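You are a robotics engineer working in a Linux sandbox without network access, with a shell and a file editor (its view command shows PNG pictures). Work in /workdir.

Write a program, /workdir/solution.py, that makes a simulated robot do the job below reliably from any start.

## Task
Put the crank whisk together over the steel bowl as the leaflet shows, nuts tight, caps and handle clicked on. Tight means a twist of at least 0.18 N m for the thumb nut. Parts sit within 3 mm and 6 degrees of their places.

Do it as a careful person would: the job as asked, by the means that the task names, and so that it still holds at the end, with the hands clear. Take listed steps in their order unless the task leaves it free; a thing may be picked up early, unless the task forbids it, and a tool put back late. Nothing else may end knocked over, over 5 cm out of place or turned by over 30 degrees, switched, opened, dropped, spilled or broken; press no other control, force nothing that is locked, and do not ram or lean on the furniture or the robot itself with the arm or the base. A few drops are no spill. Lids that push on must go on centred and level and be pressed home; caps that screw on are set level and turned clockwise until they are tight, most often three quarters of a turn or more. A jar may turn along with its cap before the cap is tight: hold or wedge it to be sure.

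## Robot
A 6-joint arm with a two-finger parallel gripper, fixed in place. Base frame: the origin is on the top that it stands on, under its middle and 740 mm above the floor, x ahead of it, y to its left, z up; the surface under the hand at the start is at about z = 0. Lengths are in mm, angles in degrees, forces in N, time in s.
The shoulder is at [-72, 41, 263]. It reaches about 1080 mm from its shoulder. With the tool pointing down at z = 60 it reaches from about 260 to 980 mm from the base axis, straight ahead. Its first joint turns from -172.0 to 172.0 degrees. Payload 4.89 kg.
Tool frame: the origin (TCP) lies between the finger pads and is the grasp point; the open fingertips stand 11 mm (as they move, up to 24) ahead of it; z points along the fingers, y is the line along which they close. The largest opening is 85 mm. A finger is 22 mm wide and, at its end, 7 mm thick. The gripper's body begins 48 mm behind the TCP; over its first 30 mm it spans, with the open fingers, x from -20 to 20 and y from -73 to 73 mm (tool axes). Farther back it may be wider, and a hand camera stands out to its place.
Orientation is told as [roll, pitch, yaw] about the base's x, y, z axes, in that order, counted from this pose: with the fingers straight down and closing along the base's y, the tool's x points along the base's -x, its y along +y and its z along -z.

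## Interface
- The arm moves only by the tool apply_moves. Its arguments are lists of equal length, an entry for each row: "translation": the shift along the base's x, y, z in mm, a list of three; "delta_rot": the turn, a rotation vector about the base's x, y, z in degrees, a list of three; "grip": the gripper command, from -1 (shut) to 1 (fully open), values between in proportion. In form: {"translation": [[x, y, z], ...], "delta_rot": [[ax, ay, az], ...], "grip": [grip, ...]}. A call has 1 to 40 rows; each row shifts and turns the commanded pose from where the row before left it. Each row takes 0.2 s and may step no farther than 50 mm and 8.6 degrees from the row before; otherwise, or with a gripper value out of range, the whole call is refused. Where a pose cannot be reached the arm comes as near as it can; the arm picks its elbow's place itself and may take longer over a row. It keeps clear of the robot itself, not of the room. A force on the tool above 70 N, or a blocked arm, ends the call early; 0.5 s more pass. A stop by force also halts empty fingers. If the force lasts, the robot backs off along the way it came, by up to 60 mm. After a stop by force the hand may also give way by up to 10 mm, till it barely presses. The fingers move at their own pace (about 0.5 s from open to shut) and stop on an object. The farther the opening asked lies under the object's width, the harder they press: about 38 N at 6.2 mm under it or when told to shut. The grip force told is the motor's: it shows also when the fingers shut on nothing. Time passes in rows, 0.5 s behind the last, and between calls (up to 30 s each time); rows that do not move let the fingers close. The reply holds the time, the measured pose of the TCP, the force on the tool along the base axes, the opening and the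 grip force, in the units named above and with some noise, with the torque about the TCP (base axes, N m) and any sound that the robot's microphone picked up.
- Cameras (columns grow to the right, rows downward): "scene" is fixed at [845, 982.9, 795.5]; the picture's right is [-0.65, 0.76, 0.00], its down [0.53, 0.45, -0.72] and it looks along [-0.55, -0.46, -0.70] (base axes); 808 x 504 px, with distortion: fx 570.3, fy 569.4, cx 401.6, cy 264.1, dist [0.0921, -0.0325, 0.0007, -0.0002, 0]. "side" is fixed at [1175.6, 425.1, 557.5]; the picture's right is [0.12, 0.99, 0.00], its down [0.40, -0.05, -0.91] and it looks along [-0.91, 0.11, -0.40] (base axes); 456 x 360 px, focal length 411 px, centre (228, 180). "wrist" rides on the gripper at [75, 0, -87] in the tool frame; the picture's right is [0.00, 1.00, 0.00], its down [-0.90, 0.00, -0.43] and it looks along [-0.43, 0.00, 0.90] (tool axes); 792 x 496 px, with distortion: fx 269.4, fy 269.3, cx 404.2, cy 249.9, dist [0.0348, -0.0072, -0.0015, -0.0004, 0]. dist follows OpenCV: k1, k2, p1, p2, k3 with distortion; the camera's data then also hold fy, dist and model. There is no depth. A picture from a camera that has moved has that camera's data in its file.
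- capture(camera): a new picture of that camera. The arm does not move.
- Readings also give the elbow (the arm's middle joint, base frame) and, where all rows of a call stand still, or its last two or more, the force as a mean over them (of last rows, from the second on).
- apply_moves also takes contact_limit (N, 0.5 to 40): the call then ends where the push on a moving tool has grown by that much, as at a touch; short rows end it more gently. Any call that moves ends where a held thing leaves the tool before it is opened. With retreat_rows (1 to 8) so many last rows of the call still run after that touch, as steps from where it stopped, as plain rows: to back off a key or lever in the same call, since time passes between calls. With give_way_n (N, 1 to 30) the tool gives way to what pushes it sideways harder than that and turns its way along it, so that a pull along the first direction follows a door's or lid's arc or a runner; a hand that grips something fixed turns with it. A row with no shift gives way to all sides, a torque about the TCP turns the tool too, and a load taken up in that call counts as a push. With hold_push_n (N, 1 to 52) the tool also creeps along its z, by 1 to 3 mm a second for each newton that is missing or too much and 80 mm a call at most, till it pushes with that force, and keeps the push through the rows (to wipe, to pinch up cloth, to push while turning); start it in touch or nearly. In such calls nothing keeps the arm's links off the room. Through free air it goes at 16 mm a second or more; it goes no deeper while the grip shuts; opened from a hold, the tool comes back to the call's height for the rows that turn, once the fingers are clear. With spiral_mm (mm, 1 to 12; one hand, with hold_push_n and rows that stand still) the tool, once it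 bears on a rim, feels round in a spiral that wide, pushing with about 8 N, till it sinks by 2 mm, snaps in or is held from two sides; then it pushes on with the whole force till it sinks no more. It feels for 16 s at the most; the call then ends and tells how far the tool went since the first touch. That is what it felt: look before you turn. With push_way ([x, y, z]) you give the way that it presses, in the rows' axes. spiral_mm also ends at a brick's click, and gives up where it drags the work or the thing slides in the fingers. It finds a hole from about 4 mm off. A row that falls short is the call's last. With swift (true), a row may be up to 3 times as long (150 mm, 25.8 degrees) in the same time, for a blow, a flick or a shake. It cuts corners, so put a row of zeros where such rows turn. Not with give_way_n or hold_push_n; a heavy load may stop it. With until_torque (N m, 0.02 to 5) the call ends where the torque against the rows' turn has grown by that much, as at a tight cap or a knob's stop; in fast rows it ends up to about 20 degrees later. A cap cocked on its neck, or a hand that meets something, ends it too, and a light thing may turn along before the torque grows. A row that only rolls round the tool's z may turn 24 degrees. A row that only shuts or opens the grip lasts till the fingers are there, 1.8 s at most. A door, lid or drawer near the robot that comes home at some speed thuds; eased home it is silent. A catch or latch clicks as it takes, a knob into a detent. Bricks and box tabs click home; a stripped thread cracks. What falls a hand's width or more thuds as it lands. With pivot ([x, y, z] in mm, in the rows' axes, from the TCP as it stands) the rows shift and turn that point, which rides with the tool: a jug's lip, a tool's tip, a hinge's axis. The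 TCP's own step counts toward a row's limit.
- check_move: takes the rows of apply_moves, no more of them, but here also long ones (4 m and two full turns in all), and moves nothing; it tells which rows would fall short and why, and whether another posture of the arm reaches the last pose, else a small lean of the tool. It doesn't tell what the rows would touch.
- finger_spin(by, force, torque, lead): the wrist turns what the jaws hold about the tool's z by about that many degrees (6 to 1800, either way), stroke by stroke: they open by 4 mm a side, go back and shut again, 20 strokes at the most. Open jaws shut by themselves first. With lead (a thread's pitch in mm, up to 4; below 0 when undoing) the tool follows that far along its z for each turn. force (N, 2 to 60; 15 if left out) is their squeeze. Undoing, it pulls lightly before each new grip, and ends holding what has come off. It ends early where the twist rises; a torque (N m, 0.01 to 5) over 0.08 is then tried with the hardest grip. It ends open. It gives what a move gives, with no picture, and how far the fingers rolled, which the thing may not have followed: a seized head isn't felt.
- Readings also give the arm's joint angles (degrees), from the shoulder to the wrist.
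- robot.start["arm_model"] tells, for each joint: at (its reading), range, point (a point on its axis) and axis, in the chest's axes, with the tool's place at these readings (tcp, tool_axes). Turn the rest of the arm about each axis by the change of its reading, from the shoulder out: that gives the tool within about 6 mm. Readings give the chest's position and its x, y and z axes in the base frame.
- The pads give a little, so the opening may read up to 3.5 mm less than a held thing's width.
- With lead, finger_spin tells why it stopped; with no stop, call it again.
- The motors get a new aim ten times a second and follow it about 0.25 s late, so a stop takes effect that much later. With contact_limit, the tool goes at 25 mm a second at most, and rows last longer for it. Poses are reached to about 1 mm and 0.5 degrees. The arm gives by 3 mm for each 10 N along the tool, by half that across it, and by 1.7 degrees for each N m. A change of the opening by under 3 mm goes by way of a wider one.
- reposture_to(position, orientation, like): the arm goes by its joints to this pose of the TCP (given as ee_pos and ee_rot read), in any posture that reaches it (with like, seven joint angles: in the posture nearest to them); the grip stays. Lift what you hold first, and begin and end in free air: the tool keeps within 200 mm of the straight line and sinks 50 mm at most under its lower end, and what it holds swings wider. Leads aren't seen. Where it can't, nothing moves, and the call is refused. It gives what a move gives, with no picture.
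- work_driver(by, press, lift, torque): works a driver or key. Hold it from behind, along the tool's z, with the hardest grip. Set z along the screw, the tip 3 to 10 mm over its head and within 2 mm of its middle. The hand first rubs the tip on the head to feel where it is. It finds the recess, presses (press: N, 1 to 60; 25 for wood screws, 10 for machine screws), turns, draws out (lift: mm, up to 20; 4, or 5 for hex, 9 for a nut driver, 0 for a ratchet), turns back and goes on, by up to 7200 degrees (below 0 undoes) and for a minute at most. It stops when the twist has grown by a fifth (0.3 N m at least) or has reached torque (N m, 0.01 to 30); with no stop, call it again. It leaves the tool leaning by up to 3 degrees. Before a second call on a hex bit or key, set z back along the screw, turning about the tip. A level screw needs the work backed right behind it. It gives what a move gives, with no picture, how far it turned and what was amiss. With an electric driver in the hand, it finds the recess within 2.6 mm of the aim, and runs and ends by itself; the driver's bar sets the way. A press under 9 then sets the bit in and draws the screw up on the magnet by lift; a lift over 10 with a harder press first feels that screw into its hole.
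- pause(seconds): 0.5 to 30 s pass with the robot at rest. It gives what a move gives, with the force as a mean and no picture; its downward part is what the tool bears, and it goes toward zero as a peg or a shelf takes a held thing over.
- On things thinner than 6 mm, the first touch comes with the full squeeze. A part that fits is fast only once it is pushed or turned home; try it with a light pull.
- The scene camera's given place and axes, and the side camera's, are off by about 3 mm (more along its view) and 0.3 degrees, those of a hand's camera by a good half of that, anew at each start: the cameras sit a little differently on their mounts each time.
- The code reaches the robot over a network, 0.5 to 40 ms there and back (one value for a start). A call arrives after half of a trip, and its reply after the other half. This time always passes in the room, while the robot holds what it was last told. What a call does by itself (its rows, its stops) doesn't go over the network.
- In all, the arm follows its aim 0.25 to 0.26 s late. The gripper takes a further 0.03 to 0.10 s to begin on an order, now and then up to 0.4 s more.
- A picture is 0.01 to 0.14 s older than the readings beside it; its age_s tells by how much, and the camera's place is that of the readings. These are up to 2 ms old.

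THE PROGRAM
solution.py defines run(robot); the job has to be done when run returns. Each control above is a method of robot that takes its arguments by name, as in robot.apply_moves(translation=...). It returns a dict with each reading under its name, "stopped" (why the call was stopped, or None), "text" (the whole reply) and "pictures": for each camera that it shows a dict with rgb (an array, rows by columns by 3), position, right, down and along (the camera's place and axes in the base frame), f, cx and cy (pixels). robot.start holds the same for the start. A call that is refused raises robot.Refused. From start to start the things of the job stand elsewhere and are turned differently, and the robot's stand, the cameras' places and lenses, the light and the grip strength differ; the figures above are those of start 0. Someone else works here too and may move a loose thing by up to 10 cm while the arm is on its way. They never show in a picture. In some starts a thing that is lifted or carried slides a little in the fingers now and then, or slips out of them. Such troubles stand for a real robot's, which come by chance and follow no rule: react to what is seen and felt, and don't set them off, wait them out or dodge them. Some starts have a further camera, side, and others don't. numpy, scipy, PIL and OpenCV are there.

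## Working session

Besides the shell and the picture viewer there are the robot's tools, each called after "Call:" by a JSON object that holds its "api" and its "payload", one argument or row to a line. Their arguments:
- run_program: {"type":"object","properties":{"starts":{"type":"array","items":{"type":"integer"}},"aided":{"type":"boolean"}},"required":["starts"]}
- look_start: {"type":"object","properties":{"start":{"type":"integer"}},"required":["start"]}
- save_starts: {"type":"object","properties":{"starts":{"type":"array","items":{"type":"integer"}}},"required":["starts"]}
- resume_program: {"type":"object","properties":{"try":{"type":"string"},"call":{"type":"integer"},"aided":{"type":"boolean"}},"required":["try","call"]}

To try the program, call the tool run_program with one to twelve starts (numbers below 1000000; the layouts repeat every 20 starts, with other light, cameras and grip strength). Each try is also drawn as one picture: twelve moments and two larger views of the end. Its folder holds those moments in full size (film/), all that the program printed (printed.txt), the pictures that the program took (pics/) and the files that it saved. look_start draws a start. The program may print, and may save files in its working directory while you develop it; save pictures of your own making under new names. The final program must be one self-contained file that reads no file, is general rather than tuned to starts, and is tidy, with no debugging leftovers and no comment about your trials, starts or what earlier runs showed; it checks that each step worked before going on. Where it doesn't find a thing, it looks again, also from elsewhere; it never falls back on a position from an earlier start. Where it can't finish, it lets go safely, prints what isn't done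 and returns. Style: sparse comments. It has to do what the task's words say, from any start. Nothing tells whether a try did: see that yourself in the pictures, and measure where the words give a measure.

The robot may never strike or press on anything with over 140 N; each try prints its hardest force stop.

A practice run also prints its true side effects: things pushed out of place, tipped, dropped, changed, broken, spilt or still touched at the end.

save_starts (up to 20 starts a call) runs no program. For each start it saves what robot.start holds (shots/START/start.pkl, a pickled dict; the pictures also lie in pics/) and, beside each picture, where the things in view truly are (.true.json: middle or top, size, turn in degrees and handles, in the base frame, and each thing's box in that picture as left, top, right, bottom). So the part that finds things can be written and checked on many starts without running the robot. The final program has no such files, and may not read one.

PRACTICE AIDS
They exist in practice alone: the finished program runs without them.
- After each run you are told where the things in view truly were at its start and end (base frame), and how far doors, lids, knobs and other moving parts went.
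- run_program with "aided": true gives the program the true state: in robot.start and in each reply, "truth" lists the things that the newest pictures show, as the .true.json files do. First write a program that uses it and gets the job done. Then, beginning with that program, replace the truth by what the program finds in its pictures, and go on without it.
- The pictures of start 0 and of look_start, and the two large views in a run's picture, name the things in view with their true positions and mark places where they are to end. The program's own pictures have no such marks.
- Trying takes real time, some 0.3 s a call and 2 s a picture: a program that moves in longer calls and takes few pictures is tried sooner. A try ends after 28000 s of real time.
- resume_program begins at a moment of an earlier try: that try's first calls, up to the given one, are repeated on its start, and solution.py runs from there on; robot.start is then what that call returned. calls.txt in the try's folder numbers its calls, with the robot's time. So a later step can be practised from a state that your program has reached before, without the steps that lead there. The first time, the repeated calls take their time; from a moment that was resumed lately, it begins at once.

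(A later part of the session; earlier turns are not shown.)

```bash
cd /workdir && cat src/e_arm.py src/f_room.py
```

```text
# ---------------------------------------------------------------- the arm

SHOULDER = np.array([60.0, 0.0, 263.0])
UPPER_ARM, FOREARM, WRIST_ASIDE, WRIST_AHEAD, HAND_LENGTH = 425.0, 392.0, 134.0, 100.0, 242.0
JOINT_RANGE = np.array([[-168, 168], [-90, 110], [12, 161], [-60, 268], [18, 162], [-171, 171]])
MOUNT_PLATE = box((-115, 160), (-215, 135), (0, 100))
BASE_COLUMN = rod(78, 100, 335, SHOULDER[0])
POLE = rod(29, 100, 1200, -85, -170)
ELBOW_LID = 38 * circle(6)


def leeway(q):
    return np.minimum(q - JOINT_RANGE[:, 0], JOINT_RANGE[:, 1] - q).min()


def posture(tool, slack=0.0):
    """The joint angles for a pose of the tool, elbow up, or None if it is out of range."""
    wrist = tool.p - HAND_LENGTH * tool.axis - SHOULDER
    if np.hypot(*wrist[:2]) < WRIST_ASIDE + 15:
        return None
    swing = bearing(wrist) - np.degrees(np.arcsin(WRIST_ASIDE / np.hypot(*wrist[:2])))
    out, left = heading(swing), heading(swing + 90)
    ahead = unit(cross(tool.axis, left))
    x, z = (wrist - WRIST_AHEAD * ahead) @ np.c_[out, Z]
    bend = np.arccos(np.clip((x * x + z * z - UPPER_ARM ** 2 - FOREARM ** 2) / (2 * UPPER_ARM * FOREARM), -1, 1))
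    lift = np.arctan2(x, z) - np.arctan2(FOREARM * np.sin(bend), UPPER_ARM + FOREARM * np.cos(bend))
    q = np.degrees([np.radians(swing), lift, bend, lift + bend - np.arctan2(-ahead[2], ahead @ out), np.arccos(tool.axis @ left),
                    np.arctan2(tool.R[:, 0] @ cross(ahead, tool.axis), -tool.R[:, 0] @ ahead)])
    return q if leeway(q) >= -slack else None


def skeleton(q):
    """The tool's pose at these joint angles, and balls (x, y, z, radius) along the upper arm, forearm and wrist."""
    out, left = heading(q[0]), heading(q[0] + 90)
    pitch = q[1] + q[2] - q[3]
    upper, fore, ahead, down = (out * np.sin(a) + Z * np.cos(a) for a in np.radians([q[1], q[1] + q[2], pitch + 90, pitch + 180]))
    elbow = SHOULDER + UPPER_ARM * upper
    end = elbow + FOREARM * fore
    wrist = end + WRIST_ASIDE * left + WRIST_AHEAD * ahead
    axis = left * np.cos(np.radians(q[4])) + down * np.sin(np.radians(q[4]))
    x = turn(q[5] * axis) @ -ahead

    def balls(a, b, count, radius):
        return np.append(a, radius) + np.outer(np.arange(count) / (count - 1), np.append(b - a, 0))

    lid = np.c_[elbow + 187 * left + ELBOW_LID @ [out, Z, left], np.full(len(ELBOW_LID), 22)]
    return (Pose(wrist + HAND_LENGTH * axis, np.c_[x, cross(axis, x), axis]),
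            np.vstack([balls(SHOULDER + 138 * left, elbow + 138 * left, 9, 58), lid]), balls(elbow + 7 * left, end + 7 * left, 10, 50),
            np.vstack([balls(end - 10 * left, end + WRIST_ASIDE * left, 4, 50), balls(wrist - 115 * ahead, wrist, 4, 48),
                       balls(wrist - 20 * axis, wrist + 90 * axis, 4, 46)]))


def line(a, b, gap=15.0):
    count = int(max(norm(b.p - a.p) / gap, norm(turn_vector(b.R @ a.R.T)) / 8)) + 1
    return [a.toward(b, (i + 1) / count) for i in range(count)]


class Arm:
    """Turns poses into rows and keeps track of the commanded pose."""

    def __init__(self, robot):
        self.robot, self.reply = robot, robot.start
        self.aim, self.opening, self.heard, self.held, self.lost = self.tool, self.width, "", None, None

    @property
    def tool(self):
        return Pose(self.reply["ee_pos"], Rotation.from_euler("xyz", self.reply["ee_rot"], degrees=True).as_matrix() @ DOWN)

    pose = tool

    @property
    def width(self):
        return float(np.clip(self.reply["grip_width"], 0, 85))

    def rows(self, poses):
        """The rows through these poses, rounded as the robot takes them, and where they end."""
        shifts, turns, at = [], [], self.aim
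        for pose in poses:
            shifts.append((pose.p - at.p).round(1))
            turns.append(turn_vector(pose.R @ at.R.T).round(2))
            at = at.nudged(np.r_[shifts[-1], turns[-1]])
        grip = float(np.clip(self.opening / 42.5 - 1, -1, 1))
        return dict(translation=np.array(shifts).tolist(), delta_rot=np.array(turns).tolist(), grip=[grip] * len(poses)), at

    def take(self, reply, aim=None):
        self.reply = reply
        self.heard += reply["text"]
        note(reply)  #D
        self.aim = self.tool if aim is None or reply["stopped"] or norm(aim.p - self.tool.p) > 12 else aim
        if self.held is not None and (self.width < 0.6 or "left the tool" in (reply["stopped"] or "")):
            self.lost = self.let_go(None)
            raise Trouble(f"the {self.lost.kind} slipped out of the fingers")
        return reply

    def let_go(self, host):
        thing, self.held = self.held, None
        thing.hand_over(host)
        return thing

    def send(self, poses, **options):
        rows, end = self.rows(poses)
        return self.take(self.robot.apply_moves(**rows, **options), None if "hold_push_n" in options else end)

    def reaches(self, poses):
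        picks = np.unique(np.linspace(0, len(poses) - 1, 40).round().astype(int))
        try:
            verdict = self.robot.check_move(**self.rows([poses[i] for i in picks])[0])
            if verdict.get("would fall short"): log("   short:", verdict["text"][:200])  #D
            return not verdict.get("would fall short")
        except self.robot.Refused:
            return True

    def follow(self, poses, step, **options):
        """Goes through the poses, easing in and out, at step mm a row (one number, or one for each pose)."""
        steps, poses = np.broadcast_to(step, len(poses)), [self.aim, *poses]
        marks = np.cumsum([0] + [max(norm(b.p - a.p) / step, norm(turn_vector(b.R @ a.R.T)) / np.clip(step / 3, 2, 8), 1e-6)
                                 for a, b, step in zip(poses, poses[1:], steps)])
        ramp = 2 if steps.max() > 6 else 0
        count = int(np.ceil(marks[-1])) + ramp
        pace = np.minimum(np.minimum(np.arange(count) + 0.5, count - np.arange(count) - 0.5) / max(ramp, 0.5), 1)
        places = np.minimum(np.interp(np.cumsum(pace) / pace.sum() * marks[-1], marks, np.arange(len(poses))), len(poses) - 1.000001)
        rows = [poses[int(place)].toward(poses[int(place) + 1], place % 1) for place in places]
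        for first in range(0, count, 40):
            batch = rows[first:first + 40]
            stopped = self.send(batch, **options)["stopped"]
            if stopped or norm(self.tool.p - batch[-1].p) > 12 or angle_between(self.tool.axis, batch[-1].axis) > 3:
                raise Trouble(f"the arm stopped on its way ({stopped or 'it fell short'})")

    def feel(self, goal, limit, step=4.0):
        """Goes straight to a pose unless something is in the way; tells whether it got there."""
        return not self.send(line(self.aim, goal, step)[:40], contact_limit=limit)["stopped"] and norm(self.tool.p - goal.p) < 5

    def settle(self, goal, within=0.5):
        """Corrects the pose till the measured one is over the goal, or the tool bears on something."""
        for attempt in range(10):
            error = self.tool.p - goal.p
            there = norm(error[:2]) < within and abs(error[2]) < 2 * within + 0.3 and norm(turn_vector(self.tool.R @ goal.R.T)) < 0.4
            if there or norm(np.array(self.reply["force"])) > 7:
                return
            drift = self.tool.p - self.aim.p
            self.aim = Pose(self.aim.p + np.where(np.abs(drift) > 1.3, 0.8, 0.35) * drift, self.tool.R)
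            if not self.feel(goal.shifted(0.2 * heading(137 * attempt)), 10, 3):
                return

    def grip(self, opening):
        self.opening = opening
        return self.send([self.aim])

    def press(self, force, rows=5, **options):
        return self.send([self.aim] * rows, hold_push_n=force, push_way=[0, 0, -1], **options)

    def ease(self):
        """Takes the push off the tool."""
        self.follow([self.aim.shifted(0.2 * np.clip(self.reply["force"][2], 0.5, 30) * Z)], 2)
        self.aim = self.tool


# ---------------------------------------------------------------- keeping clear

def with_margin(gap, margin):
    """A gap less its margin, most of which may be given up where there is no other way."""
    return max(gap - margin, gap / margin - 0.25) if gap > 0 else gap - margin


class Clearance:
    """Tells how far the arm, the hand and its load stay from the table, the robot and the given solids."""
    BODY, POST = Obstacles([BASE_COLUMN, POLE]), Obstacles([POLE])

    def __init__(self, solids, width, load=None):
        self.obstacles = Obstacles([MOUNT_PLATE, *solids])
        self.fingers, self.hand = hand_skin(round(width))
        self.load = load

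    def of_hand(self, tool):
        fingers, hand = tool.out(self.fingers), tool.out(self.hand)
        if fingers[:, 2].min() < 0.7:
            return -1.0
        gap = min(self.obstacles.gap(fingers) - 1, with_margin(self.obstacles.gap(hand), 4), hand[:, 2].min() - 4)
        if self.load is not None:
            load = tool.out(self.load)
            gap = min(gap, self.obstacles.gap(load) - 2, load[:, 2].min() - 2)
        return gap

    def of_arm(self, q):
        tool, upper, fore, wrist = skeleton(q)
        balls = np.vstack([upper[2:], fore, wrist])
        hand = np.vstack([tool.out(self.hand[::5]), *([] if self.load is None else [tool.out(self.load[::5])])])
        outer = np.vstack([np.c_[hand, np.zeros(len(hand))], wrist])
        inner = np.vstack([upper[:9], fore[:5]])
        own = (norm(outer[:, None, :3] - inner[:, :3]) - outer[:, None, 3] - inner[:, 3]).min()
        return min(with_margin(self.obstacles.gap(balls[:, :3], balls[:, 3]), 8), (balls[:, 2] - balls[:, 3]).min() - 8, own,
                   self.BODY.gap(outer[:, :3], outer[:, 3]), self.POST.gap(balls[3:, :3], balls[3:, 3]))

    def strain(self, poses):
        """How tight a short way is; infinite where it is blocked or out of reach."""
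        total, last = 0.0, None
        for tool in poses:
            q = posture(tool)
            if q is None or (last is not None and np.abs(q - last).max() > 45):
                return np.inf
            gap, last = min(self.of_hand(tool), self.of_arm(q)), q
            if gap < 0:
                return np.inf
            total += 12 / (gap + 1) + 4 / (leeway(q) + 3)
        return total / len(poses)

    def gap(self, tool):
        q = posture(tool, 30)
        return -99.0 if q is None else min(self.of_hand(tool), self.of_arm(q), 10 * leeway(q))

    def lowest(self, tool):
        return min(tool.out(points)[:, 2].min() for points in (self.fingers, self.hand, self.load) if points is not None)


class Lattice:
    """Poses round the joints' straight way from start to goal: shifted to the sides, and to several heights."""
    ASIDE, LEVELS = np.arange(-200, 201, 50.0), np.array([40, 70, 105, 140, 175, 210, 250, 290, 340, 400])

    def __init__(self, clearance, start, goal):
        first, last = posture(start, np.inf), posture(goal, np.inf)
        count = int(np.abs((last - first) * [2, 2, 1.5, 1, 1, 0.7]).max() / 7) + 2
        self.clearance, self.spine = clearance, [start, *(skeleton(q)[0] for q in np.linspace(first, last, count + 1)[1:-1]), goal]
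        lows = np.array([clearance.lowest(tool) for tool in self.spine])
        self.levels = np.unique([*self.LEVELS[np.abs(self.LEVELS[:, None] - lows[[0, -1]]).min(1) > 12], *lows[[0, -1]]])
        chord = flat(goal.p - start.p)
        aside = unit(cross(Z, chord) if norm(chord) > 60 else flat(goal.p - SHOULDER))
        ground = np.array([tool.p - low * Z for tool, low in zip(self.spine, lows)])[:, None] + self.ASIDE[:, None] * aside
        self.places = ground[:, :, None] + self.levels[:, None] * Z
        self.nodes = np.arange(self.places[..., 0].size).reshape(self.places.shape[:3])
        self.ends = [self.nodes[i, len(self.ASIDE) // 2, np.searchsorted(self.levels, lows[i])] for i in (0, -1)]

    def pose(self, node):
        index = np.unravel_index(node, self.nodes.shape)
        return Pose(self.places[index], self.spine[index[0]].R)

    def links(self):
        """The nodes at both ends of each link, and its length, in which turning counts too."""
        padded = np.pad(self.nodes, 1, constant_values=-1)
        pairs = np.hstack([[self.nodes.ravel(), np.roll(padded, shift, (0, 1, 2))[1:-1, 1:-1, 1:-1].ravel()]
                           for shift in itertools.product((0, -1), (-1, 0, 1), (-1, 0, 1)) if any(shift)])
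        a, b = pairs[:, pairs[1] >= 0]
        turned_by = np.cumsum([0] + [norm(turn_vector(u.R @ v.R.T)) for u, v in zip(self.spine, self.spine[1:])])
        spots = np.c_[self.places.reshape(-1, 3), np.repeat(3 * turned_by, self.nodes[0].size)]
        return a, b, norm(spots[b] - spots[a]) + 1

    def way(self, tolls):
        """The cheapest clear way with the gap before each of its poses, or None; gaps are worked out only where needed."""
        (a, b, lengths), (start, goal) = self.links(), self.ends
        gaps = np.full(self.nodes.size, np.nan)
        gaps[start] = self.clearance.gap(self.pose(start))
        least, guesses, narrows = min(gaps[start] - 0.5, 0), np.full(self.nodes.size, 99.0), np.full(len(a), np.nan)

        def price(gap):
            return np.where(gap < least, np.inf, (np.maximum(25 - gap, 0) / 5) ** 3)

        for _ in range(200):
            gap = np.where(np.isnan(gaps), guesses, gaps)
            rates = tolls.ravel() + price(gap)
            weights = lengths * (1 + (rates[a] + rates[b]) / 2 + price(np.nan_to_num(narrows, nan=99.0)))
            cost, before = dijkstra(sparse.csr_matrix((weights, (a, b)), 2 * gaps.shape), indices=start, return_predecessors=True)
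            if cost[goal] == np.inf:
                return None
            path = [goal]
            while path[0] != start:
                path.insert(0, before[path[0]])
            fresh = [node for node in path if np.isnan(gaps[node])]
            for node in fresh:
                gaps[node] = self.clearance.gap(self.pose(node))
                if gaps[node] < 20 and self.clearance.of_hand(self.pose(node)) <= gaps[node]:
                    below = slice(node - node % len(self.levels), node)
                    guesses[below] = np.minimum(guesses[below], max(gaps[node], 1))
            if fresh:
                continue
            used = [np.flatnonzero((a == u) & (b == v))[0] for u, v in zip(path, path[1:])]
            unsure = [i for i in used if np.isnan(narrows[i]) and gaps[a[i]] + gaps[b[i]] < lengths[i] + 10]
            for i in unsure:
                narrows[i] = min(map(self.clearance.gap, line(self.pose(a[i]), self.pose(b[i]), 10)))
            if all(narrows[i] > min(gaps[a[i]], gaps[b[i]], 25) - 3 and narrows[i] >= least for i in unsure):
                return [self.pose(node) for node in path[1:]], np.fmin(np.minimum(gaps[a], gaps[b]), narrows)[used]
        return None
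```

```bash
cd /workdir && cat src/g_scene.py
```

```text
# ---------------------------------------------------------------- knowing the table

LARGE = ("stand", "rack", "bowl", "bridge", "leaflet")
VIVID = ("funnel", "crank", "blue cap", "gear")
STOCK = [*LARGE, "funnel", "ring", "crank", "blue cap", "handle", *2 * ["gear", "whisk", "spacer", "nut", "cap"]]


class Scene:
    """Where the things are, and the looking that keeps this true."""

    def __init__(self, robot, arm):
        self.robot, self.arm = robot, arm
        self.lens = View(robot.start["pictures"]["wrist"], arm.tool, 85.0)
        self.mount = self.lens.mount = arm.tool.inverse() @ self.lens.fixed
        self.things, self.walls, self.unknown, self.reserved = [], [], [], []
        self.tint, self.table, self.half = None, None, None
        self.sought, self.fallen = set(), {}  # fallen: for a kind that may have tumbled, the way that its axis pointed last

    @property
    def held(self):
        return self.arm.held

    def all(self, kind):
        return [thing for thing in self.things if thing.kind == kind]

    def solids(self, *without):
        return self.walls + self.unknown + [solid for thing in self.things if thing not in (self.held, *without) for solid in thing.solids]

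    def cover(self, *without):
        return [MOUNT_PLATE, *[solid for thing in self.things if thing not in without for solid in thing.cover]]

    def picture(self):
        reply = self.robot.capture(camera="wrist")
        view = View(reply["pictures"]["wrist"], self.arm.tool, self.arm.width, self.mount)
        keep(view, self, reply)  #D
        return view if self.tint is None else label_colours(view, self.tint)

    def tolls(self, lattice):
        """What passing each node costs: an empty hand keeps high, a load low and over bare table."""
        if self.held is None:
            return np.broadcast_to(np.maximum(165 - lattice.levels, 0) / 50, lattice.nodes.shape)
        offsets = np.array([tool.R @ self.held.seat.p for tool in lattice.spine])
        ground = flat(lattice.places[:, :, 0] + offsets[:, None]).reshape(-1, 3) + 8 * Z
        deep = [MOUNT_PLATE, *(rod(100, 0, 99).moved(bowl.pose) for bowl in self.all("bowl") if bowl is not self.held)]
        risky = (Obstacles(deep).distances(ground).min(0) < 25) | (np.abs(self.table.into(ground)[:, :2]) > self.half - 70).any(1)
        crowded = Obstacles(self.solids()).distances(ground).min(0) < 25
        return (8 * risky + 1.5 * crowded).reshape(len(offsets), -1, 1) + np.abs(lattice.levels - 40) / 60

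    def travel(self, goal, opening=None):
        """Takes the hand to a pose, slowly where it is tight; tells whether there was a way."""
        arm, solids = self.arm, self.solids()
        if posture(goal) is None:
            return False
        if opening is not None and (opening < arm.opening or Clearance(solids, opening).of_hand(arm.aim) > 4):
            arm.opening = opening
        lattice = Lattice(Clearance(solids, arm.opening) if self.held is None else
                          Clearance(solids, arm.width, self.held.seat.out(skin_of(self.held.kind))), arm.aim, goal)
        way = lattice.way(self.tolls(lattice))
        if way is None or way[1].min() < 8: log("   way", way and way[1].min())  #D
        if way is None or not arm.reaches(way[0]):
            return False
        try:
            arm.follow(way[0], np.clip(1.8 * way[1], 7, 36 if self.held is None else 26))
        finally:
            if "on something outside" in (arm.reply["stopped"] or ""):
                self.walls = [Solid(wall.pose, wall.half + 25, False) for wall in self.walls]
        if opening not in (None, arm.opening):
            arm.grip(opening)
        return True

    def view_from(self, tool):
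        """A list with the picture from this pose, empty if the hand does not get there."""
        try:
            return [self.picture()] if self.travel(tool, 85) else []
        except Trouble as trouble:  #D
            log("TROUBLE looking", str(trouble))  #D
            return []  #D
        except Trouble:
            return []

    def vantage(self, point, yaw, lean, distance):
        tool = tool_pose(ZERO, yaw, lean)
        camera = tool @ self.mount
        return tool.shifted(point - camera.p - distance * (turn(10 * camera.R[:, 0]) @ camera.axis))

    def inspect(self, points, centres, distance, most, own=None, leans=(0, 25)):
        """Pictures that between them show the points from near by and from different sides."""
        options = [self.vantage(centre, yaw, lean, distance) for centre in centres for yaw in range(0, 360, 45) for lean in leans]
        options = [tool for tool in options if posture(tool) is not None]
        cover, sights, worth = self.cover(own), [], []
        for tool in options:
            self.lens.tool = tool
            offset = points - self.lens.camera.p
            sights.append(unit(offset))
            worth.append(self.lens.shows(points, cover, 25) * np.minimum(distance / norm(offset), 1) ** 2)
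        sights, worth, views = np.array(sights), np.array(worth), []
        clearance = Clearance(self.solids(), 85)
        while len(views) < most and worth.any():
            now = posture(self.arm.aim)
            trips = [0 if now is None else np.abs(posture(tool) - now).max() for tool in options]
            best = np.argmax(worth.sum(1) / (1 + np.array(trips) / 600))
            seen = self.view_from(options[best]) if clearance.strain([options[best]]) < 1.2 else []
            if seen:
                views += seen
                worth *= 1 - worth[best] * (0.4 + 0.6 * np.exp(((sights * sights[best]).sum(-1) - 1) / 0.1))
            worth[best] = 0
        return views

    def overview(self):
        """High pictures round the place that the scene camera looks at."""
        camera = View(self.robot.start["pictures"]["scene"]).camera
        middle = camera.p - camera.axis * camera.p[2] / camera.axis[2]
        offset = flat(middle - SHOULDER)
        over = flat(SHOULDER) + unit(offset) * np.clip(norm(offset), 480, 620) + 420 * Z
        if not self.things:
            self.arm.follow([self.arm.aim.shifted(max(420 - self.arm.aim.p[2], 0) * Z)], 36)
        views = [view for yaw in (-135, -45, 45, 135) for view in self.view_from(tool_pose(over, bearing(offset) + yaw, 5))]
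        if not views:
            raise Trouble("no way to a place to look from")
        self.tint = table_tint(views, middle) if self.tint is None else self.tint
        views = [label_colours(view, self.tint) for view in views]
        for name in {"scene", "side"} & set(self.robot.start["pictures"]):
            view = View(self.robot.capture(camera=name)["pictures"][name])
            views.append(label_colours(view, table_tint([view], middle)))
        if self.table is None:
            self.table, self.half = Search(views, Pose(middle), (950, 950)).table()
        return views

    def raise_walls(self):
        """The room's walls stand at the table's edges behind the leaflet, where a sill juts out, and behind the bowl."""
        for thing in self.all("leaflet") + self.all("bowl"):
            place = self.table.into(thing.pose.p)[:2]
            axis = np.argmin(self.half - np.abs(place)) if not self.walls else 1 - axis
            spans = [(-1500, 1500), (-1500, 1500), (-100, 1500)]
            spans[axis] = sorted(np.sign(place[axis]) * (self.half[axis] + np.array([-30 * (thing.kind == "leaflet"), 300])))
            self.walls.append(box(*spans).moved(self.table))

    def survey(self):
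        views = self.overview()
        self.identify(Search(views, self.table, self.half), LARGE)
        if self.missing(LARGE):
            views += self.inspect_all(views, [])
            self.identify(Search(views, self.table, self.half, self.things), LARGE)
        if self.missing(("stand", "bowl", "bridge")):
            raise Trouble(f"not found: {', '.join(self.missing(LARGE))}")
        self.raise_walls()
        views += self.inspect_all(views, self.things)
        for attempt in range(3):
            bridge = self.loose("bridge")[0]
            close = self.inspect(bridge.pose.out(frame_of(60, 29, 12)), [bridge.pose.out(12 * Z)], 205, 4)
            if self.refine(bridge, close[-1:], 10) > 0.25:
                break
            self.seek(bridge)
        close = [view for view in close if (likeness(bridge, [view], self.cover(bridge)) or 0) > 0.7]
        self.refine(bridge, close)
        calibrate(self.mount, [view for view in views[::2] + close if view.tool], [bridge, *self.all("stand")])
        log("mount", self.mount.p)  #D
        for thing in self.things:
            if thing is not bridge:
                self.refine(thing, views + close, 12)
        self.identify(Search(views + close, self.table, self.half, self.things))
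        for whisk in self.all("whisk"):
            self.refine(whisk, self.look_at(whisk), 6)

    def inspect_all(self, views, known):
        """Closer pictures of every place that the given views do not show to be bare."""
        points = Search(views, self.table, self.half, known).doubtful()
        points = points[Obstacles([MOUNT_PLATE, *self.solids()]).distances(points).min(0) > 8]
        self.unknown = [box((-1500, 1500), (-1500, 1500), (0, 150))]
        try:
            return self.inspect(points, np.unique(np.round(points / [130, 130, 10]), axis=0) * [130, 130, 10], 350, 8)
        finally:
            self.unknown = []

    def missing(self, kinds=STOCK):
        return [kind for kind in dict.fromkeys(kinds) if len(self.all(kind)) < STOCK.count(kind)]

    def refine(self, thing, views, search=0.0, doubt=10.0):
        """Fits a thing that rests on the table to the nearest views; returns the share of its outline that is matched."""
        middle = thing.pose.out(LOOKS[thing.kind].inner)
        cover = self.cover(thing)
        views = [view for view in views if view.shows(middle, cover).mean() > 0.3]
        blur = [norm(view.camera.p - thing.pose.p) / view.focal[0] * (1 if view.tool else 3) for view in views]
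        views = [views[i] for i in np.argsort(blur)[:5] if blur[i] < min(blur) + 1.2]
        if not views or not len(thing.shape.edges):
            return 0.0
        turns = 60 < thing.pose.tilt < 150 or thing.kind in ("stand", "rack", "bridge", "crank")
        if thing.kind == "whisk" and len(views) > 2:
            pose, matched = self.fit_whisk(thing, views, cover, search)
        else:
            pose, matched = fit(thing.shape, thing.pose, views, SLIDE_TURN if turns else SLIDE, cover, search, doubt=doubt)
        if thing.kind == "crank" and pose.tilt < 10:
            fits = [fit(LEVER, pose @ upright(ZERO, yaw), views, TURN, cover, 10, True) for yaw in (0, -18, 18)]
            pose = max(fits, key=lambda item: item[1])[0]
            pose, matched = fit(thing.shape, pose, views, SLIDE_TURN, cover, doubt=2)
        if matched > 0.25:
            thing.pose = pose
        return matched

    @staticmethod
    def fit_whisk(thing, views, cover, search):
        """A whisk may lean on something or hang; most often it lies flat, which is told more exactly."""
        pose, matched = fit(thing.shape, thing.pose, views, np.r_[SHIFT, swings(*thing.pose.R.T[:2])], cover, search)
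        if pose.tilt > 70 and pose.p[2] < 36:
            tilt = LYING if pose.tilt < 105 else NOSED
            lying = Pose(flat(pose.p) + whisk_height(tilt) * Z, resting("whisk", tilt, bearing(pose.axis)).R)
            lying, share = fit(thing.shape, lying, views, SLIDE_TURN, cover, 3)
            log("   whisk", pose.tilt, pose.p[2], matched, share)  #D
            if share > matched - 0.08:
                return lying, share
        return pose, matched

    def look_at(self, thing, distance=200):
        """Close pictures of a thing; from farther off and more aslant where the hand has no room."""
        points, views = thing.pose.out(thing.shape.edges[::4, 0]), []
        for scale, leans in ((1, (0, 25)), (1.4, (0, 25, 45)), (2, (-15, 10, 35, 55))):
            if len(views) < 2:
                views += self.inspect(points, [points.mean(0)], scale * distance, 3 - len(views), thing, leans)
        return views

    def measure(self, thing, ways, poses=None, shape=None, search=4.0):
        """Fits a thing, from the likeliest of some poses, to close pictures from several sides; tells whether they show it."""
        views, cover, poses = self.look_at(thing), self.cover(thing), poses or [thing.pose]
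        if views and thing.kind == "stand":
            rests = [upright(ZERO, thing.pose.yaw + yaw) for yaw in range(-24, 25, 2)]
            found = Search(views, Pose(flat(thing.pose.p)), (230, 230)).candidates("stand", rests, 1)
            poses += [seen.pose @ upright(ZERO, yaw) for seen in found for yaw in (-1.5, -0.75, 0, 0.75, 1.5)]
        fits = [fit(shape or thing.shape, pose, views, ways, cover, search, True) for pose in poses if views]
        pose, matched = max(fits, key=lambda item: item[1], default=(None, 0.0))
        log("  measure", thing.kind, views and pose.p - thing.pose.p, views and turn_vector(pose.R @ thing.pose.R.T), matched, len(views))  #D
        if matched > 0.3:
            thing.pose = pose
        return matched > 0.3

    def examine(self, thing, axis):
        """Finds out how a part lies that may have tumbled; in doubt its axis is taken to point as it did."""
        views, cover = self.look_at(thing, 170), self.cover(thing)
        place = flat(thing.skin.mean(0)) + self.level_under(thing) * Z
        fits = [fit(thing.shape, rest.shifted(place), views, SLIDE_TURN, cover, 8) for rest in tumbles(thing.kind) if views]
        log("  examine", thing.kind, [(pose.tilt, m) for pose, m in sorted(fits, key=lambda item: -item[1])[:5]])  #D
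        pose, matched = max(fits, key=lambda item: item[1] + 0.04 * item[0].axis @ axis, default=(None, 0.0))
        if len(views) > 1 and matched < 0.6:
            askew, share = fit(thing.shape, pose, views, np.r_[SHIFT, swings(X, Y, Z)], cover, 4)
            log("   askew", askew.tilt, askew.p - pose.p, share)  #D
            pose, matched = (askew, share) if share > matched + 0.12 else (pose, matched)
        found = matched > (0.18 if thing.kind in VIVID else 0.33)
        if found:
            thing.pose, thing.fell = pose, True
        return found

    def level_under(self, thing):
        """The height of the nearest level surface under a part's middle."""
        middle = thing.skin.mean(0)
        tops = [solid.pose.p[2] + solid.half[2] for other in self.things if other.kind in ("stand", "rack", "bridge") and other is not thing
                for solid in other.solids if not solid.round and Obstacles([solid]).gap(flat(middle)[None] + solid.pose.p[2] * Z) < 2]
        return max((top for top in tops if top < middle[2]), default=0.0)

    def candidates(self, search, kind, tumbled):
        if not tumbled:
            return search.candidates(kind, LOOKS[kind].rests, 10 if kind == "whisk" else 4)
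        found = [(thing, level) for level in (0, 18, 112, 145) for thing in search.candidates(
            kind, [rest.shifted(level * Z) for rest in tumbles(kind)], 10 if kind == "whisk" else 3)]
        return sorted((thing for thing, level in found if abs(self.level_under(thing) - level) < 12), key=lambda thing: -thing.score)

    def best_match(self, search, kind, tumbled):
        """The likeliest thing of a kind, fitted to the pictures, and how sure it is."""
        best, surest = None, 0.0
        for thing in self.candidates(search, kind, tumbled):
            matched = 0.6 if kind == "leaflet" else self.refine(thing, search.views, 12 if kind in LARGE else 6)
            sure = thing.score + (2 * matched - 0.5 if kind == "whisk" else max(matched, 0.5 * (kind in LARGE)))
            log("  candidate", kind, thing.pose.p, thing.pose.tilt, thing.score, matched)  #D
            if sure > surest:
                best, surest = thing, sure
            if sure > 1.1:
                break
        return best, surest

    def identify(self, search, kinds=STOCK, thorough=False):
        """Adds the missing things that the search shows, the plainest first."""
        for bar, anyhow in ((1.1, False), (0.75, False), (0.7, True))[:2 + thorough]:
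            for kind in self.missing(kinds):
                for attempt in range(3):
                    tumbled = anyhow or kind in self.fallen
                    thing, sure = self.best_match(search, kind, tumbled) if self.missing([kind]) else (None, 0)
                    if sure < bar:
                        break
                    self.things.append(thing)
                    search.explain(thing)
                    if tumbled and kind in TILTS and not self.examine(thing, self.fallen.get(kind, Z)):
                        self.things.remove(thing)
        self.fallen = {kind: axis for kind, axis in self.fallen.items() if self.missing([kind])}

    def forget_moved(self, views, middle, span):
        """Drops the loose parts near a place that the views no longer show there."""
        near = [thing for thing in self.things if thing.host is None and thing.kind not in ("leaflet", "stand", "rack")
                and norm(flat(thing.pose.p - middle)) < span]
        shares = [likeness(thing, views, self.cover(thing)) for thing in near]
        gone = [thing for thing, share in zip(near, shares) if share is not None and share < 0.35]
        log("  gone", [(thing.kind, share) for thing, share in zip(near, shares) if share is not None and share < 0.7])  #D
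        for thing in gone:
            self.forget(thing)

    def forget(self, thing):
        self.things.remove(thing)
        if thing.fell or thing.kind in self.sought:
            self.fallen[thing.kind] = thing.pose.axis

    def seek(self, thing):
        """Looks round its last place for a part that is not there any more."""
        self.forget(thing)
        self.sought.add(thing.kind)
        middle, span = flat(thing.pose.p) + 10 * Z, 150 + norm(LOOKS[thing.kind].inner[:, :2]).max()
        views = self.inspect(middle + sheet_of((-span, span), (-span, span), 0, 40), middle + 70 * circle(4), 330, 3)
        if views:
            self.forget_moved(views, middle, span)
            self.identify(Search(views, Pose(flat(middle)), (span + 50, span + 50), self.things), thorough=True)

    def loose(self, kind):
        """The parts of this kind that are not built in yet; looks all over the table if none is known."""
        for attempt in range(3):
            found = [thing for thing in self.all(kind) if thing.host is None]
            if found:
                return found
            if attempt < 2:
                views = self.overview()
                self.forget_moved(views, self.table.p, np.inf)
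                views += self.inspect_all(views, self.things)
                self.identify(Search(views, self.table, self.half, self.things), thorough=True)
        raise Missing(f"the {kind} is not to be found")
```

```bash
cd /workdir && cat src/h_plans.py
```

```text
# ---------------------------------------------------------------- choosing grasps

HOVER, POISE, MAKESHIFT = 65.0, 24.0, 12.0
# A grip gives the tool in the part's axes; one that costs MAKESHIFT or more is only good for moving the part aside.
Grip = collections.namedtuple("Grip", "tool width opening cost")
Plan = collections.namedtuple("Plan", "thing grip spin back lift cost")
LEANS = (0, 8, -8, 15, -15, 22, -22, 30, -30, 45, -45)


def grips_at(tool, width, cost):
    """A wide grip, and one for tight places."""
    return [Grip(tool, width, width + 18, cost), Grip(tool, width, width + 10, cost + 2)]


def pinch(width, floor, lean, yaw=0.0, centre=ZERO, cost=0.0):
    """Grips with the pads' lowest corner at the height floor of the part."""
    tool, sine = tool_pose(ZERO, yaw, lean), np.sin(np.radians(lean))
    tips = centre + (floor + 11 * abs(sine)) * Z + 12 * sine * heading(yaw)
    return grips_at(tool.shifted(tips - tip_ahead(width) * tool.axis), width, cost + abs(lean) / 12 + (lean > 0) * lean / 60)


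def rolled(grip, roll):
    """The same grip from a hand that leans sideways."""
    tips = Pose(grip.tool.out(tip_ahead(grip.width) * Z))
    tool = tips @ Pose(ZERO, turn(roll * heading(bearing(grip.tool.R[:, 1]) + 90))) @ tips.inverse() @ grip.tool
    lowest = tool.out(hand_skin(round(grip.opening))[0])[:, 2].min()
    return grip._replace(tool=tool.shifted(max(1.5 - lowest, 0) * Z), cost=grip.cost + MAKESHIFT + abs(roll) / 4)


def small_grips(width, floor, top_width, top_floor):
    plain = [grip for lean in LEANS for grip in pinch(width, floor, lean)]
    high = [grip for lean in LEANS for grip in pinch(top_width, top_floor, lean, cost=MAKESHIFT)]
    return plain + high + [rolled(grip, roll) for grip in plain + high if grip.opening < grip.width + 11 for roll in (-20, -10, 10, 20)]


def whisk_grips():
    def across(z, lean, width, beyond, cost):
        tool = tool_pose(z * Z, 0, lean)
        return grips_at(tool.shifted((beyond - tip_ahead(width)) * tool.axis), width, MAKESHIFT + cost + abs(abs(lean) - 90) / 20)

    slants = (0, 15, -15, 30, -30, 45, -45, 60, -60, 75, -75, 90, 110, 130)
    return ([grip for lean in slants for grip in pinch(9, 5.5 + max(lean - 90, 0) * 0.45, lean, cost=-abs(lean) / 20)]
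            + [grip for lean in slants[:9] for grip in pinch(7, 17, lean, cost=6)]
            + [grip for lean in (45, 60, 75, 90, 105, 120, 135) for side in (-1, 1) for grip in across(-31, side * lean, 7, 9, 0)]
            + [grip for lean in range(-120, 121, 15) for grip in across(1, lean, 50, 8, 3)]
            + [grip for lean in (45, 60, 75, 90, 105, 120, 135) for side in (-1, 1) for grip in across(-79, side * lean, 33, 8, 8)])


def rim_grip(lean, side):
    tool = Pose([98.5, 0, 103], turn(12 * Y) @ tool_pose(ZERO, 90 * side, lean).R)
    return Grip(tool, 2, 38, abs(lean) / 8)


def all_grips(kind):
    if kind == "ring":
        return [grip for lean in LEANS for yaw in (90, -90) for grip in pinch(12, 6, lean, yaw, 50 * X)]
    if kind == "bowl":
        return [rim_grip(lean, side) for lean in LEANS[:9] for side in (-1, 1)]
    if kind == "bridge":
        holes = [tool_pose(27 * Z, yaw) for yaw in (90, -90)]
        return ([Grip(tool, 41.5, 62, 0) for tool in holes]
                + [grip for lean in LEANS[:9] for yaw in range(0, 360, 45)
                   for grip in pinch(8, 30, lean, yaw, cost=5 if yaw % 180 == 90 else MAKESHIFT)])
    if kind == "crank":
        return ([grip for lean in LEANS for yaw in (0, 180) for grip in pinch(21.5, 16, lean, yaw)]
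                + [grip for lean in LEANS for yaw in (45, 135, 225, 315) for grip in pinch(55, 2.5, lean, yaw, cost=MAKESHIFT)]
                + [grip for lean in LEANS for yaw in range(0, 360, 30) for grip in pinch(6, 48, lean, yaw, CRANK_ARM * X, 2 * MAKESHIFT)])
    if kind == "funnel":
        return [grip for lean in LEANS for grip in pinch(58, 48, lean)]
    if kind == "whisk":
        return whisk_grips()
    return small_grips(*{"spacer": (22, 19, 22, 29), "nut": (28, 4.5, 28, 9), "gear": (27, 2.5, 18, 11), "cap": (16, 2.5, 16, 6),
                         "handle": (22.5, 14, 23, 23), "blue cap": (21, 2.5, 21, 7)}[kind])


HOLLOW = ("ring", "bowl", "bridge")
GIRTHS = {"spacer": [(22, 24)], "nut": [(28, 14)], "gear": [(27, 5), (18, 14)], "cap": [(16, 13)], "handle": [(23, 22)], "blue cap": [(21, 14)],
          "funnel": [(58, 57), (21, 12)], "crank": [(55, 5), (21.5, 23)]}
LENGTHS = {"spacer": 40, "nut": 16, "gear": 18, "cap": 13, "handle": 35, "blue cap": 15, "funnel": 63, "crank": 48}


def symmetries(kind):
    return [Pose()] if kind in ("bridge", "crank") else spins(10)


def workable(kind, grips):
    """The grips in which the hand keeps off the part itself, the best first."""
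    own = Obstacles(SHAPES[kind].solids)

    def clear(grip):
        fingers, hand = (grip.tool.out(points) for points in hand_skin(round(grip.opening)))
        return kind in HOLLOW or min(own.gap(fingers), own.gap(hand)) > 0.3

    return sorted(filter(clear, grips), key=lambda grip: grip.cost)


@functools.lru_cache(maxsize=None)
def upright_grips(kind):
    return workable(kind, all_grips(kind))


def tipped(thing):
    return thing.kind in TILTS and thing.pose.tilt > 30


def grips_of(thing):
    """A part that has tipped over is taken aslant, so that it can be turned up again."""
    if not tipped(thing):
        return upright_grips(thing.kind)
    level, length, grips = thing.skin[:, 2].min(), LENGTHS[thing.kind], []
    holds = [(width, z, 0, 2 * rank + MAKESHIFT * (thing.kind != "funnel")) for rank, (width, z) in enumerate(GIRTHS[thing.kind])]
    if thing.pose.tilt < 140:
        holds.append((length, length / 2, 90, 1.5 * MAKESHIFT))
    for width, z, across, cost in holds:
        centre = thing.pose.out(z * Z)
        for yaw, lean in itertools.product((across, across + 180), (0, 15, -15, 30, -30, 38, -38, 45, -45, 55, -55, -70)):
            grips += pinch(width, max(level + 1.5, centre[2] - 9), lean, bearing(thing.pose.axis) + yaw, flat(centre), cost)
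    return workable(thing.kind, [grip._replace(tool=thing.pose.inverse() @ grip.tool) for grip in grips])


def easiest_way_in(clearance, tool, thing=None):
    """The strain of the best straight way for the open hand to a pose at a thing, and where that way begins."""
    if clearance.strain([tool]) == np.inf:
        return np.inf, HOVER * Z
    y = tool.R[:, 1]
    ways = [-tool.axis, unit(Z - y[2] * y)]
    if thing is not None and thing.kind not in HOLLOW:
        own = Obstacles(thing.solids)
        ways += [way for way in (turn(angle * y) @ ways[1] for angle in (25, -25, 50, -50, 75, -75))]
        ways = ways[:1] + [way for way in ways[1:] if all(own.gap(tool.shifted(step * way).out(points)) > 0.3 for step in (6, 15, 30)
                                                          for points in (clearance.fingers, clearance.hand))]
    best = np.inf, HOVER * ways[0]
    for cost, way in [(0.3 * rank, HOVER * way) for rank, way in enumerate(ways)] + [(2, 0.6 * HOVER * ways[0])]:
        if best[0] > cost + 1:
            strain = cost + clearance.strain([tool.shifted(share * way) for share in (1, 0.6, 0.3, 0.1, 0)])
            best = min(best, (strain, way), key=lambda item: item[0])
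    return best


class Lifts:
    """Ways to take a thing out from among its neighbours without catching them, each a list of shifts."""
    ASIDE = [[reach * heading(angle) + up * Z, reach * heading(angle) + 70 * Z]
             for reach, up in ((14, 12), (25, 4), (45, 4), (80, 4)) for angle in range(0, 360, 30)]

    def __init__(self, thing, others):
        self.points = thing.skin
        hangs = thing.pose.p[2] > 80 and thing.pose.tilt < 9
        rise = (125 if hangs else 70) if thing.kind == "whisk" else 70 if hangs else 40
        self.ways = [[rise * Z]] + ([] if hangs else self.ASIDE)
        self.around = Obstacles([solid for other in others for solid in other.solids
                                 if not hangs and Obstacles([solid]).gap(self.points) > -9])
        self.least, self.verdicts = min(self.around.gap(self.points), 1.5) - 1.2, {}

    def __iter__(self):
        for index, shifts in enumerate(self.ways):
            if index not in self.verdicts:
                steps = np.vstack([np.linspace(a, b, int(norm(b - a) / 4) + 2)[1:] for a, b in zip([ZERO, *shifts], shifts)])
                self.verdicts[index] = all(self.around.gap(self.points + step) > self.least for step in steps)
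            if self.verdicts[index]:
                yield shifts


def passing(tool, shifts):
    return [tool.shifted(a + share * (b - a)) for a, b in zip([ZERO, *shifts], shifts) for share in (0.25, 0.5, 0.75, 1)]


def ranked(clearance, poses, grasp, slant=0.0):
    """The poses of a part at which the hand has room for this grasp, each with its strain, the easiest first."""
    found = []
    for pose in poses:
        tool = pose @ grasp
        strain = clearance.strain([tool]) if tool.axis[2] < -0.05 else np.inf
        if strain < np.inf:
            found.append((strain + abs(posture(tool)[5]) / 300 + slant * abs(tool.R[2, 1]), pose))
    return sorted(found, key=lambda item: item[0])


def placings(scene, thing, grasp, opening, seats, entry, turning, most):
    """The poses of the part at which it can be set down and let go, each with its strain, the easiest first."""
    clearance, found = Clearance(scene.solids(thing), opening), []
    for strain, pose in ranked(clearance, [seat @ spin for seat in seats for spin in symmetries(thing.kind)], grasp, 3):
        tool = pose @ grasp
        strain += clearance.strain([tool.shifted(rise * Z) for rise in (entry + POISE + 5, entry / 2 + 10, 8)])
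        if strain < np.inf and turning:
            strain += clearance.strain([pose @ upright(ZERO, angle) @ grasp for angle in np.linspace(-turning, turning, 7)])
        if strain < np.inf:
            strain += easiest_way_in(clearance, tool)[0]
        if strain < np.inf:
            found.append((strain / 2, pose))
        if len(found) == most:
            break
    return sorted(found, key=lambda item: item[0])


def choose(scene, thing, grips, seats, entry=0.0, turning=0.0, barred=(), without=()):
    """The best way to take a thing with one of the grips so that it can be set on one of the seats, or None."""
    others = [other for other in scene.things if other not in (thing, *without)]
    solids, cover, ways_up, best = scene.solids(thing, *without), scene.cover(thing, *without), Lifts(thing, others), None
    for grip in grips:
        if not any(ways_up) or best and grip.cost + 1.5 >= best.cost:
            break
        opened, shut, takes = Clearance(solids, grip.opening), Clearance(solids, grip.width), []
        for strain, pose in ranked(opened, [thing.pose @ spin for spin in symmetries(thing.kind)], grip.tool, 3 * (thing.kind != "bowl")):
            tool = pose @ grip.tool
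            if any(alike(tool, other) for other in barred):
                continue
            way_in, back = easiest_way_in(opened, tool, thing)
            lift = way_in < np.inf and next((shifts for shifts in ways_up if shut.strain(passing(tool, shifts)) < np.inf), None)
            if lift:
                blind = hidden_by(cover, thing.pose.out(LOOKS[thing.kind].inner), (tool.shifted(back) @ scene.mount).p).mean()
                takes.append((grip.cost + 0.7 * (strain + way_in) + 3 * blind + len(lift) - 1, thing.pose.inverse() @ pose, back, lift))
            if len(takes) == 4:
                break
        if takes:
            cost, spin, back, lift = min(takes, key=lambda take: take[0])
            if not best or cost < best.cost:
                places = placings(scene, thing, grip.tool, grip.width + 10, seats, entry, turning, 2)
                if places:
                    best = cheapest([best, Plan(thing, grip, spin, back, lift, cost + 0.5 * places[0][0])])
    return best


def cheapest(plans):
    return min(filter(None, plans), key=lambda plan: plan.cost, default=None)


def alike(a, b):
    return norm(a.p - b.p) < 25 and norm(turn_vector(a.R @ b.R.T)) < 20


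def righted(kind, tilt):
    """The tilt at which to set a part down: one that has tipped over is turned up by a quarter turn."""
    return LYING if kind == "whisk" else tilt - 90 if tilt > 110 else 0


def free_spots(scene, thing, tilt, roll):
    """Poses on bare table, in easy reach, for setting a part down."""
    solids, lying = scene.solids(thing), 10 < tilt < 170
    taken, clearance = Obstacles([MOUNT_PLATE, *solids, *scene.reserved]), Clearance(solids, 45)
    points = scene.table.out(sheet_of(*[(90 - half, half - 90) for half in scene.half], 15, 35))
    radius, trip = norm(flat(points - SHOULDER)), norm(flat(points - thing.pose.p))
    worth = np.minimum(taken.distances(points).min(0), 130) - 0.5 * np.maximum(np.abs(radius - 580) - 130, 0) - 0.03 * trip - 999 * (trip < 50)
    yaws = (90, 150, 30) if lying else range(0, 360, 45) if thing.kind in ("crank", "bridge") else [0]
    spots = []
    for _ in range(8):
        best = flat(points[worth.argmax()])
        worth[norm(flat(points) - best) < 90] = -np.inf
        spots += [resting(thing.kind, tilt, bearing(SHOULDER - best) + yaw, roll).shifted(best + 10 * thing.fell * Z) for yaw in yaws]
    gaps = {spot: taken.gap(spot.out(skin_of(thing.kind))) for spot in spots}

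    def tightness(spot):
        return max(30 - gaps[spot], 0) / 10 + (max(strain_to_right(clearance, spot), 0.8) if lying else 0)

    return sorted((spot for spot in spots if gaps[spot] > 8), key=tightness)[:2 * len(yaws)]


def strain_to_right(clearance, pose):
    """How tight it is for the hand to take a lying part aslant from the side of its top."""
    tools = [tool_pose(flat(pose.p) + 30 * Z, bearing(pose.axis) + yaw, lean) for yaw, lean in ((0, -45), (180, 45))]
    return min(clearance.strain([tool.shifted(-HOVER * tool.axis), tool]) for tool in tools)


def hold_on(scene, thing, last):
    """A grip, in the room's axes, on a part that is built in: the last one if the hand still has room for it."""
    clearance = Clearance(scene.solids(thing), last.opening)

    def strain(grip):
        return clearance.strain([grip.tool.shifted(-50 * grip.tool.axis), grip.tool])

    others = [grip._replace(tool=thing.pose @ spin @ grip.tool) for grip in upright_grips(thing.kind)[:6] for spin in symmetries(thing.kind)]
    return last if strain(last) < 3 else min(last, *others, key=strain)


def nut_room(scene, stand_pose):
    """How much room the arm has for turning the nuts of a stand at this pose."""
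    clearance = Clearance(scene.walls, 42)
    return min(max(min(clearance.gap(tool_pose(stand_pose.out([side * POST, 0, z]), yaw + swing)) for z in (173, 218) for swing in (-90, 0, 90))
                   for yaw in range(0, 360, 45)) for side in (-1, 1))


def way_to_drag(scene, stand):
    """If the stand's nuts cannot be turned: a grip on a stud, a pose to pull it to, and the parts in the way."""
    def merit(pose):
        room = nut_room(scene, pose)
        return min(room, 20) - 25 * (room < 2)

    if nut_room(scene, stand.pose) > 4:
        return None
    least, best = merit(stand.pose), None
    fixed, clearance = Obstacles([MOUNT_PLATE, *scene.walls]), Clearance(scene.solids(stand), 26)
    for side, angle, reach in itertools.product((-1, 1), range(-90, 91, 30), (25, 42, 60, 75, 90, 105)):
        lead, trail = stand.pose.out(side * np.array([POST * X + reach * heading(angle), -POST * X]))
        goal = upright(lead - POST * unit(lead - trail), bearing(side * (lead - trail)))
        swept = np.vstack([pose.out(skin_of("stand")) for pose in line(stand.pose, goal)])
        if abs(wrap(goal.yaw - stand.pose.yaw)) > 22 or fixed.gap(swept) < 4:
            continue
        met = [thing for thing in scene.things if thing is not stand and Obstacles(thing.solids).gap(swept) < 4]
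        gain = merit(goal) - reach / 15 - abs(angle) / 45 - sum(5 if thing.kind in JOINTS else np.inf for thing in met)
        for lean, yaw in itertools.product((0, 15, -15, 30, -30), (90, -90, 70, -70, 110, -110)) if gain > least else ():
            grip = pinch(8, 118, lean, angle + yaw, side * POST * X, abs(abs(yaw) - 90) / 8)[0]
            ends = [pose @ grip.tool for pose in (stand.pose, goal)]
            worth = gain - grip.cost - clearance.strain([ends[0].shifted(-50 * ends[0].axis), *ends, ends[1].shifted(-50 * ends[1].axis)])
            if worth > least:
                least, best = worth, (grip._replace(tool=ends[0]), goal, met)
    return best
```

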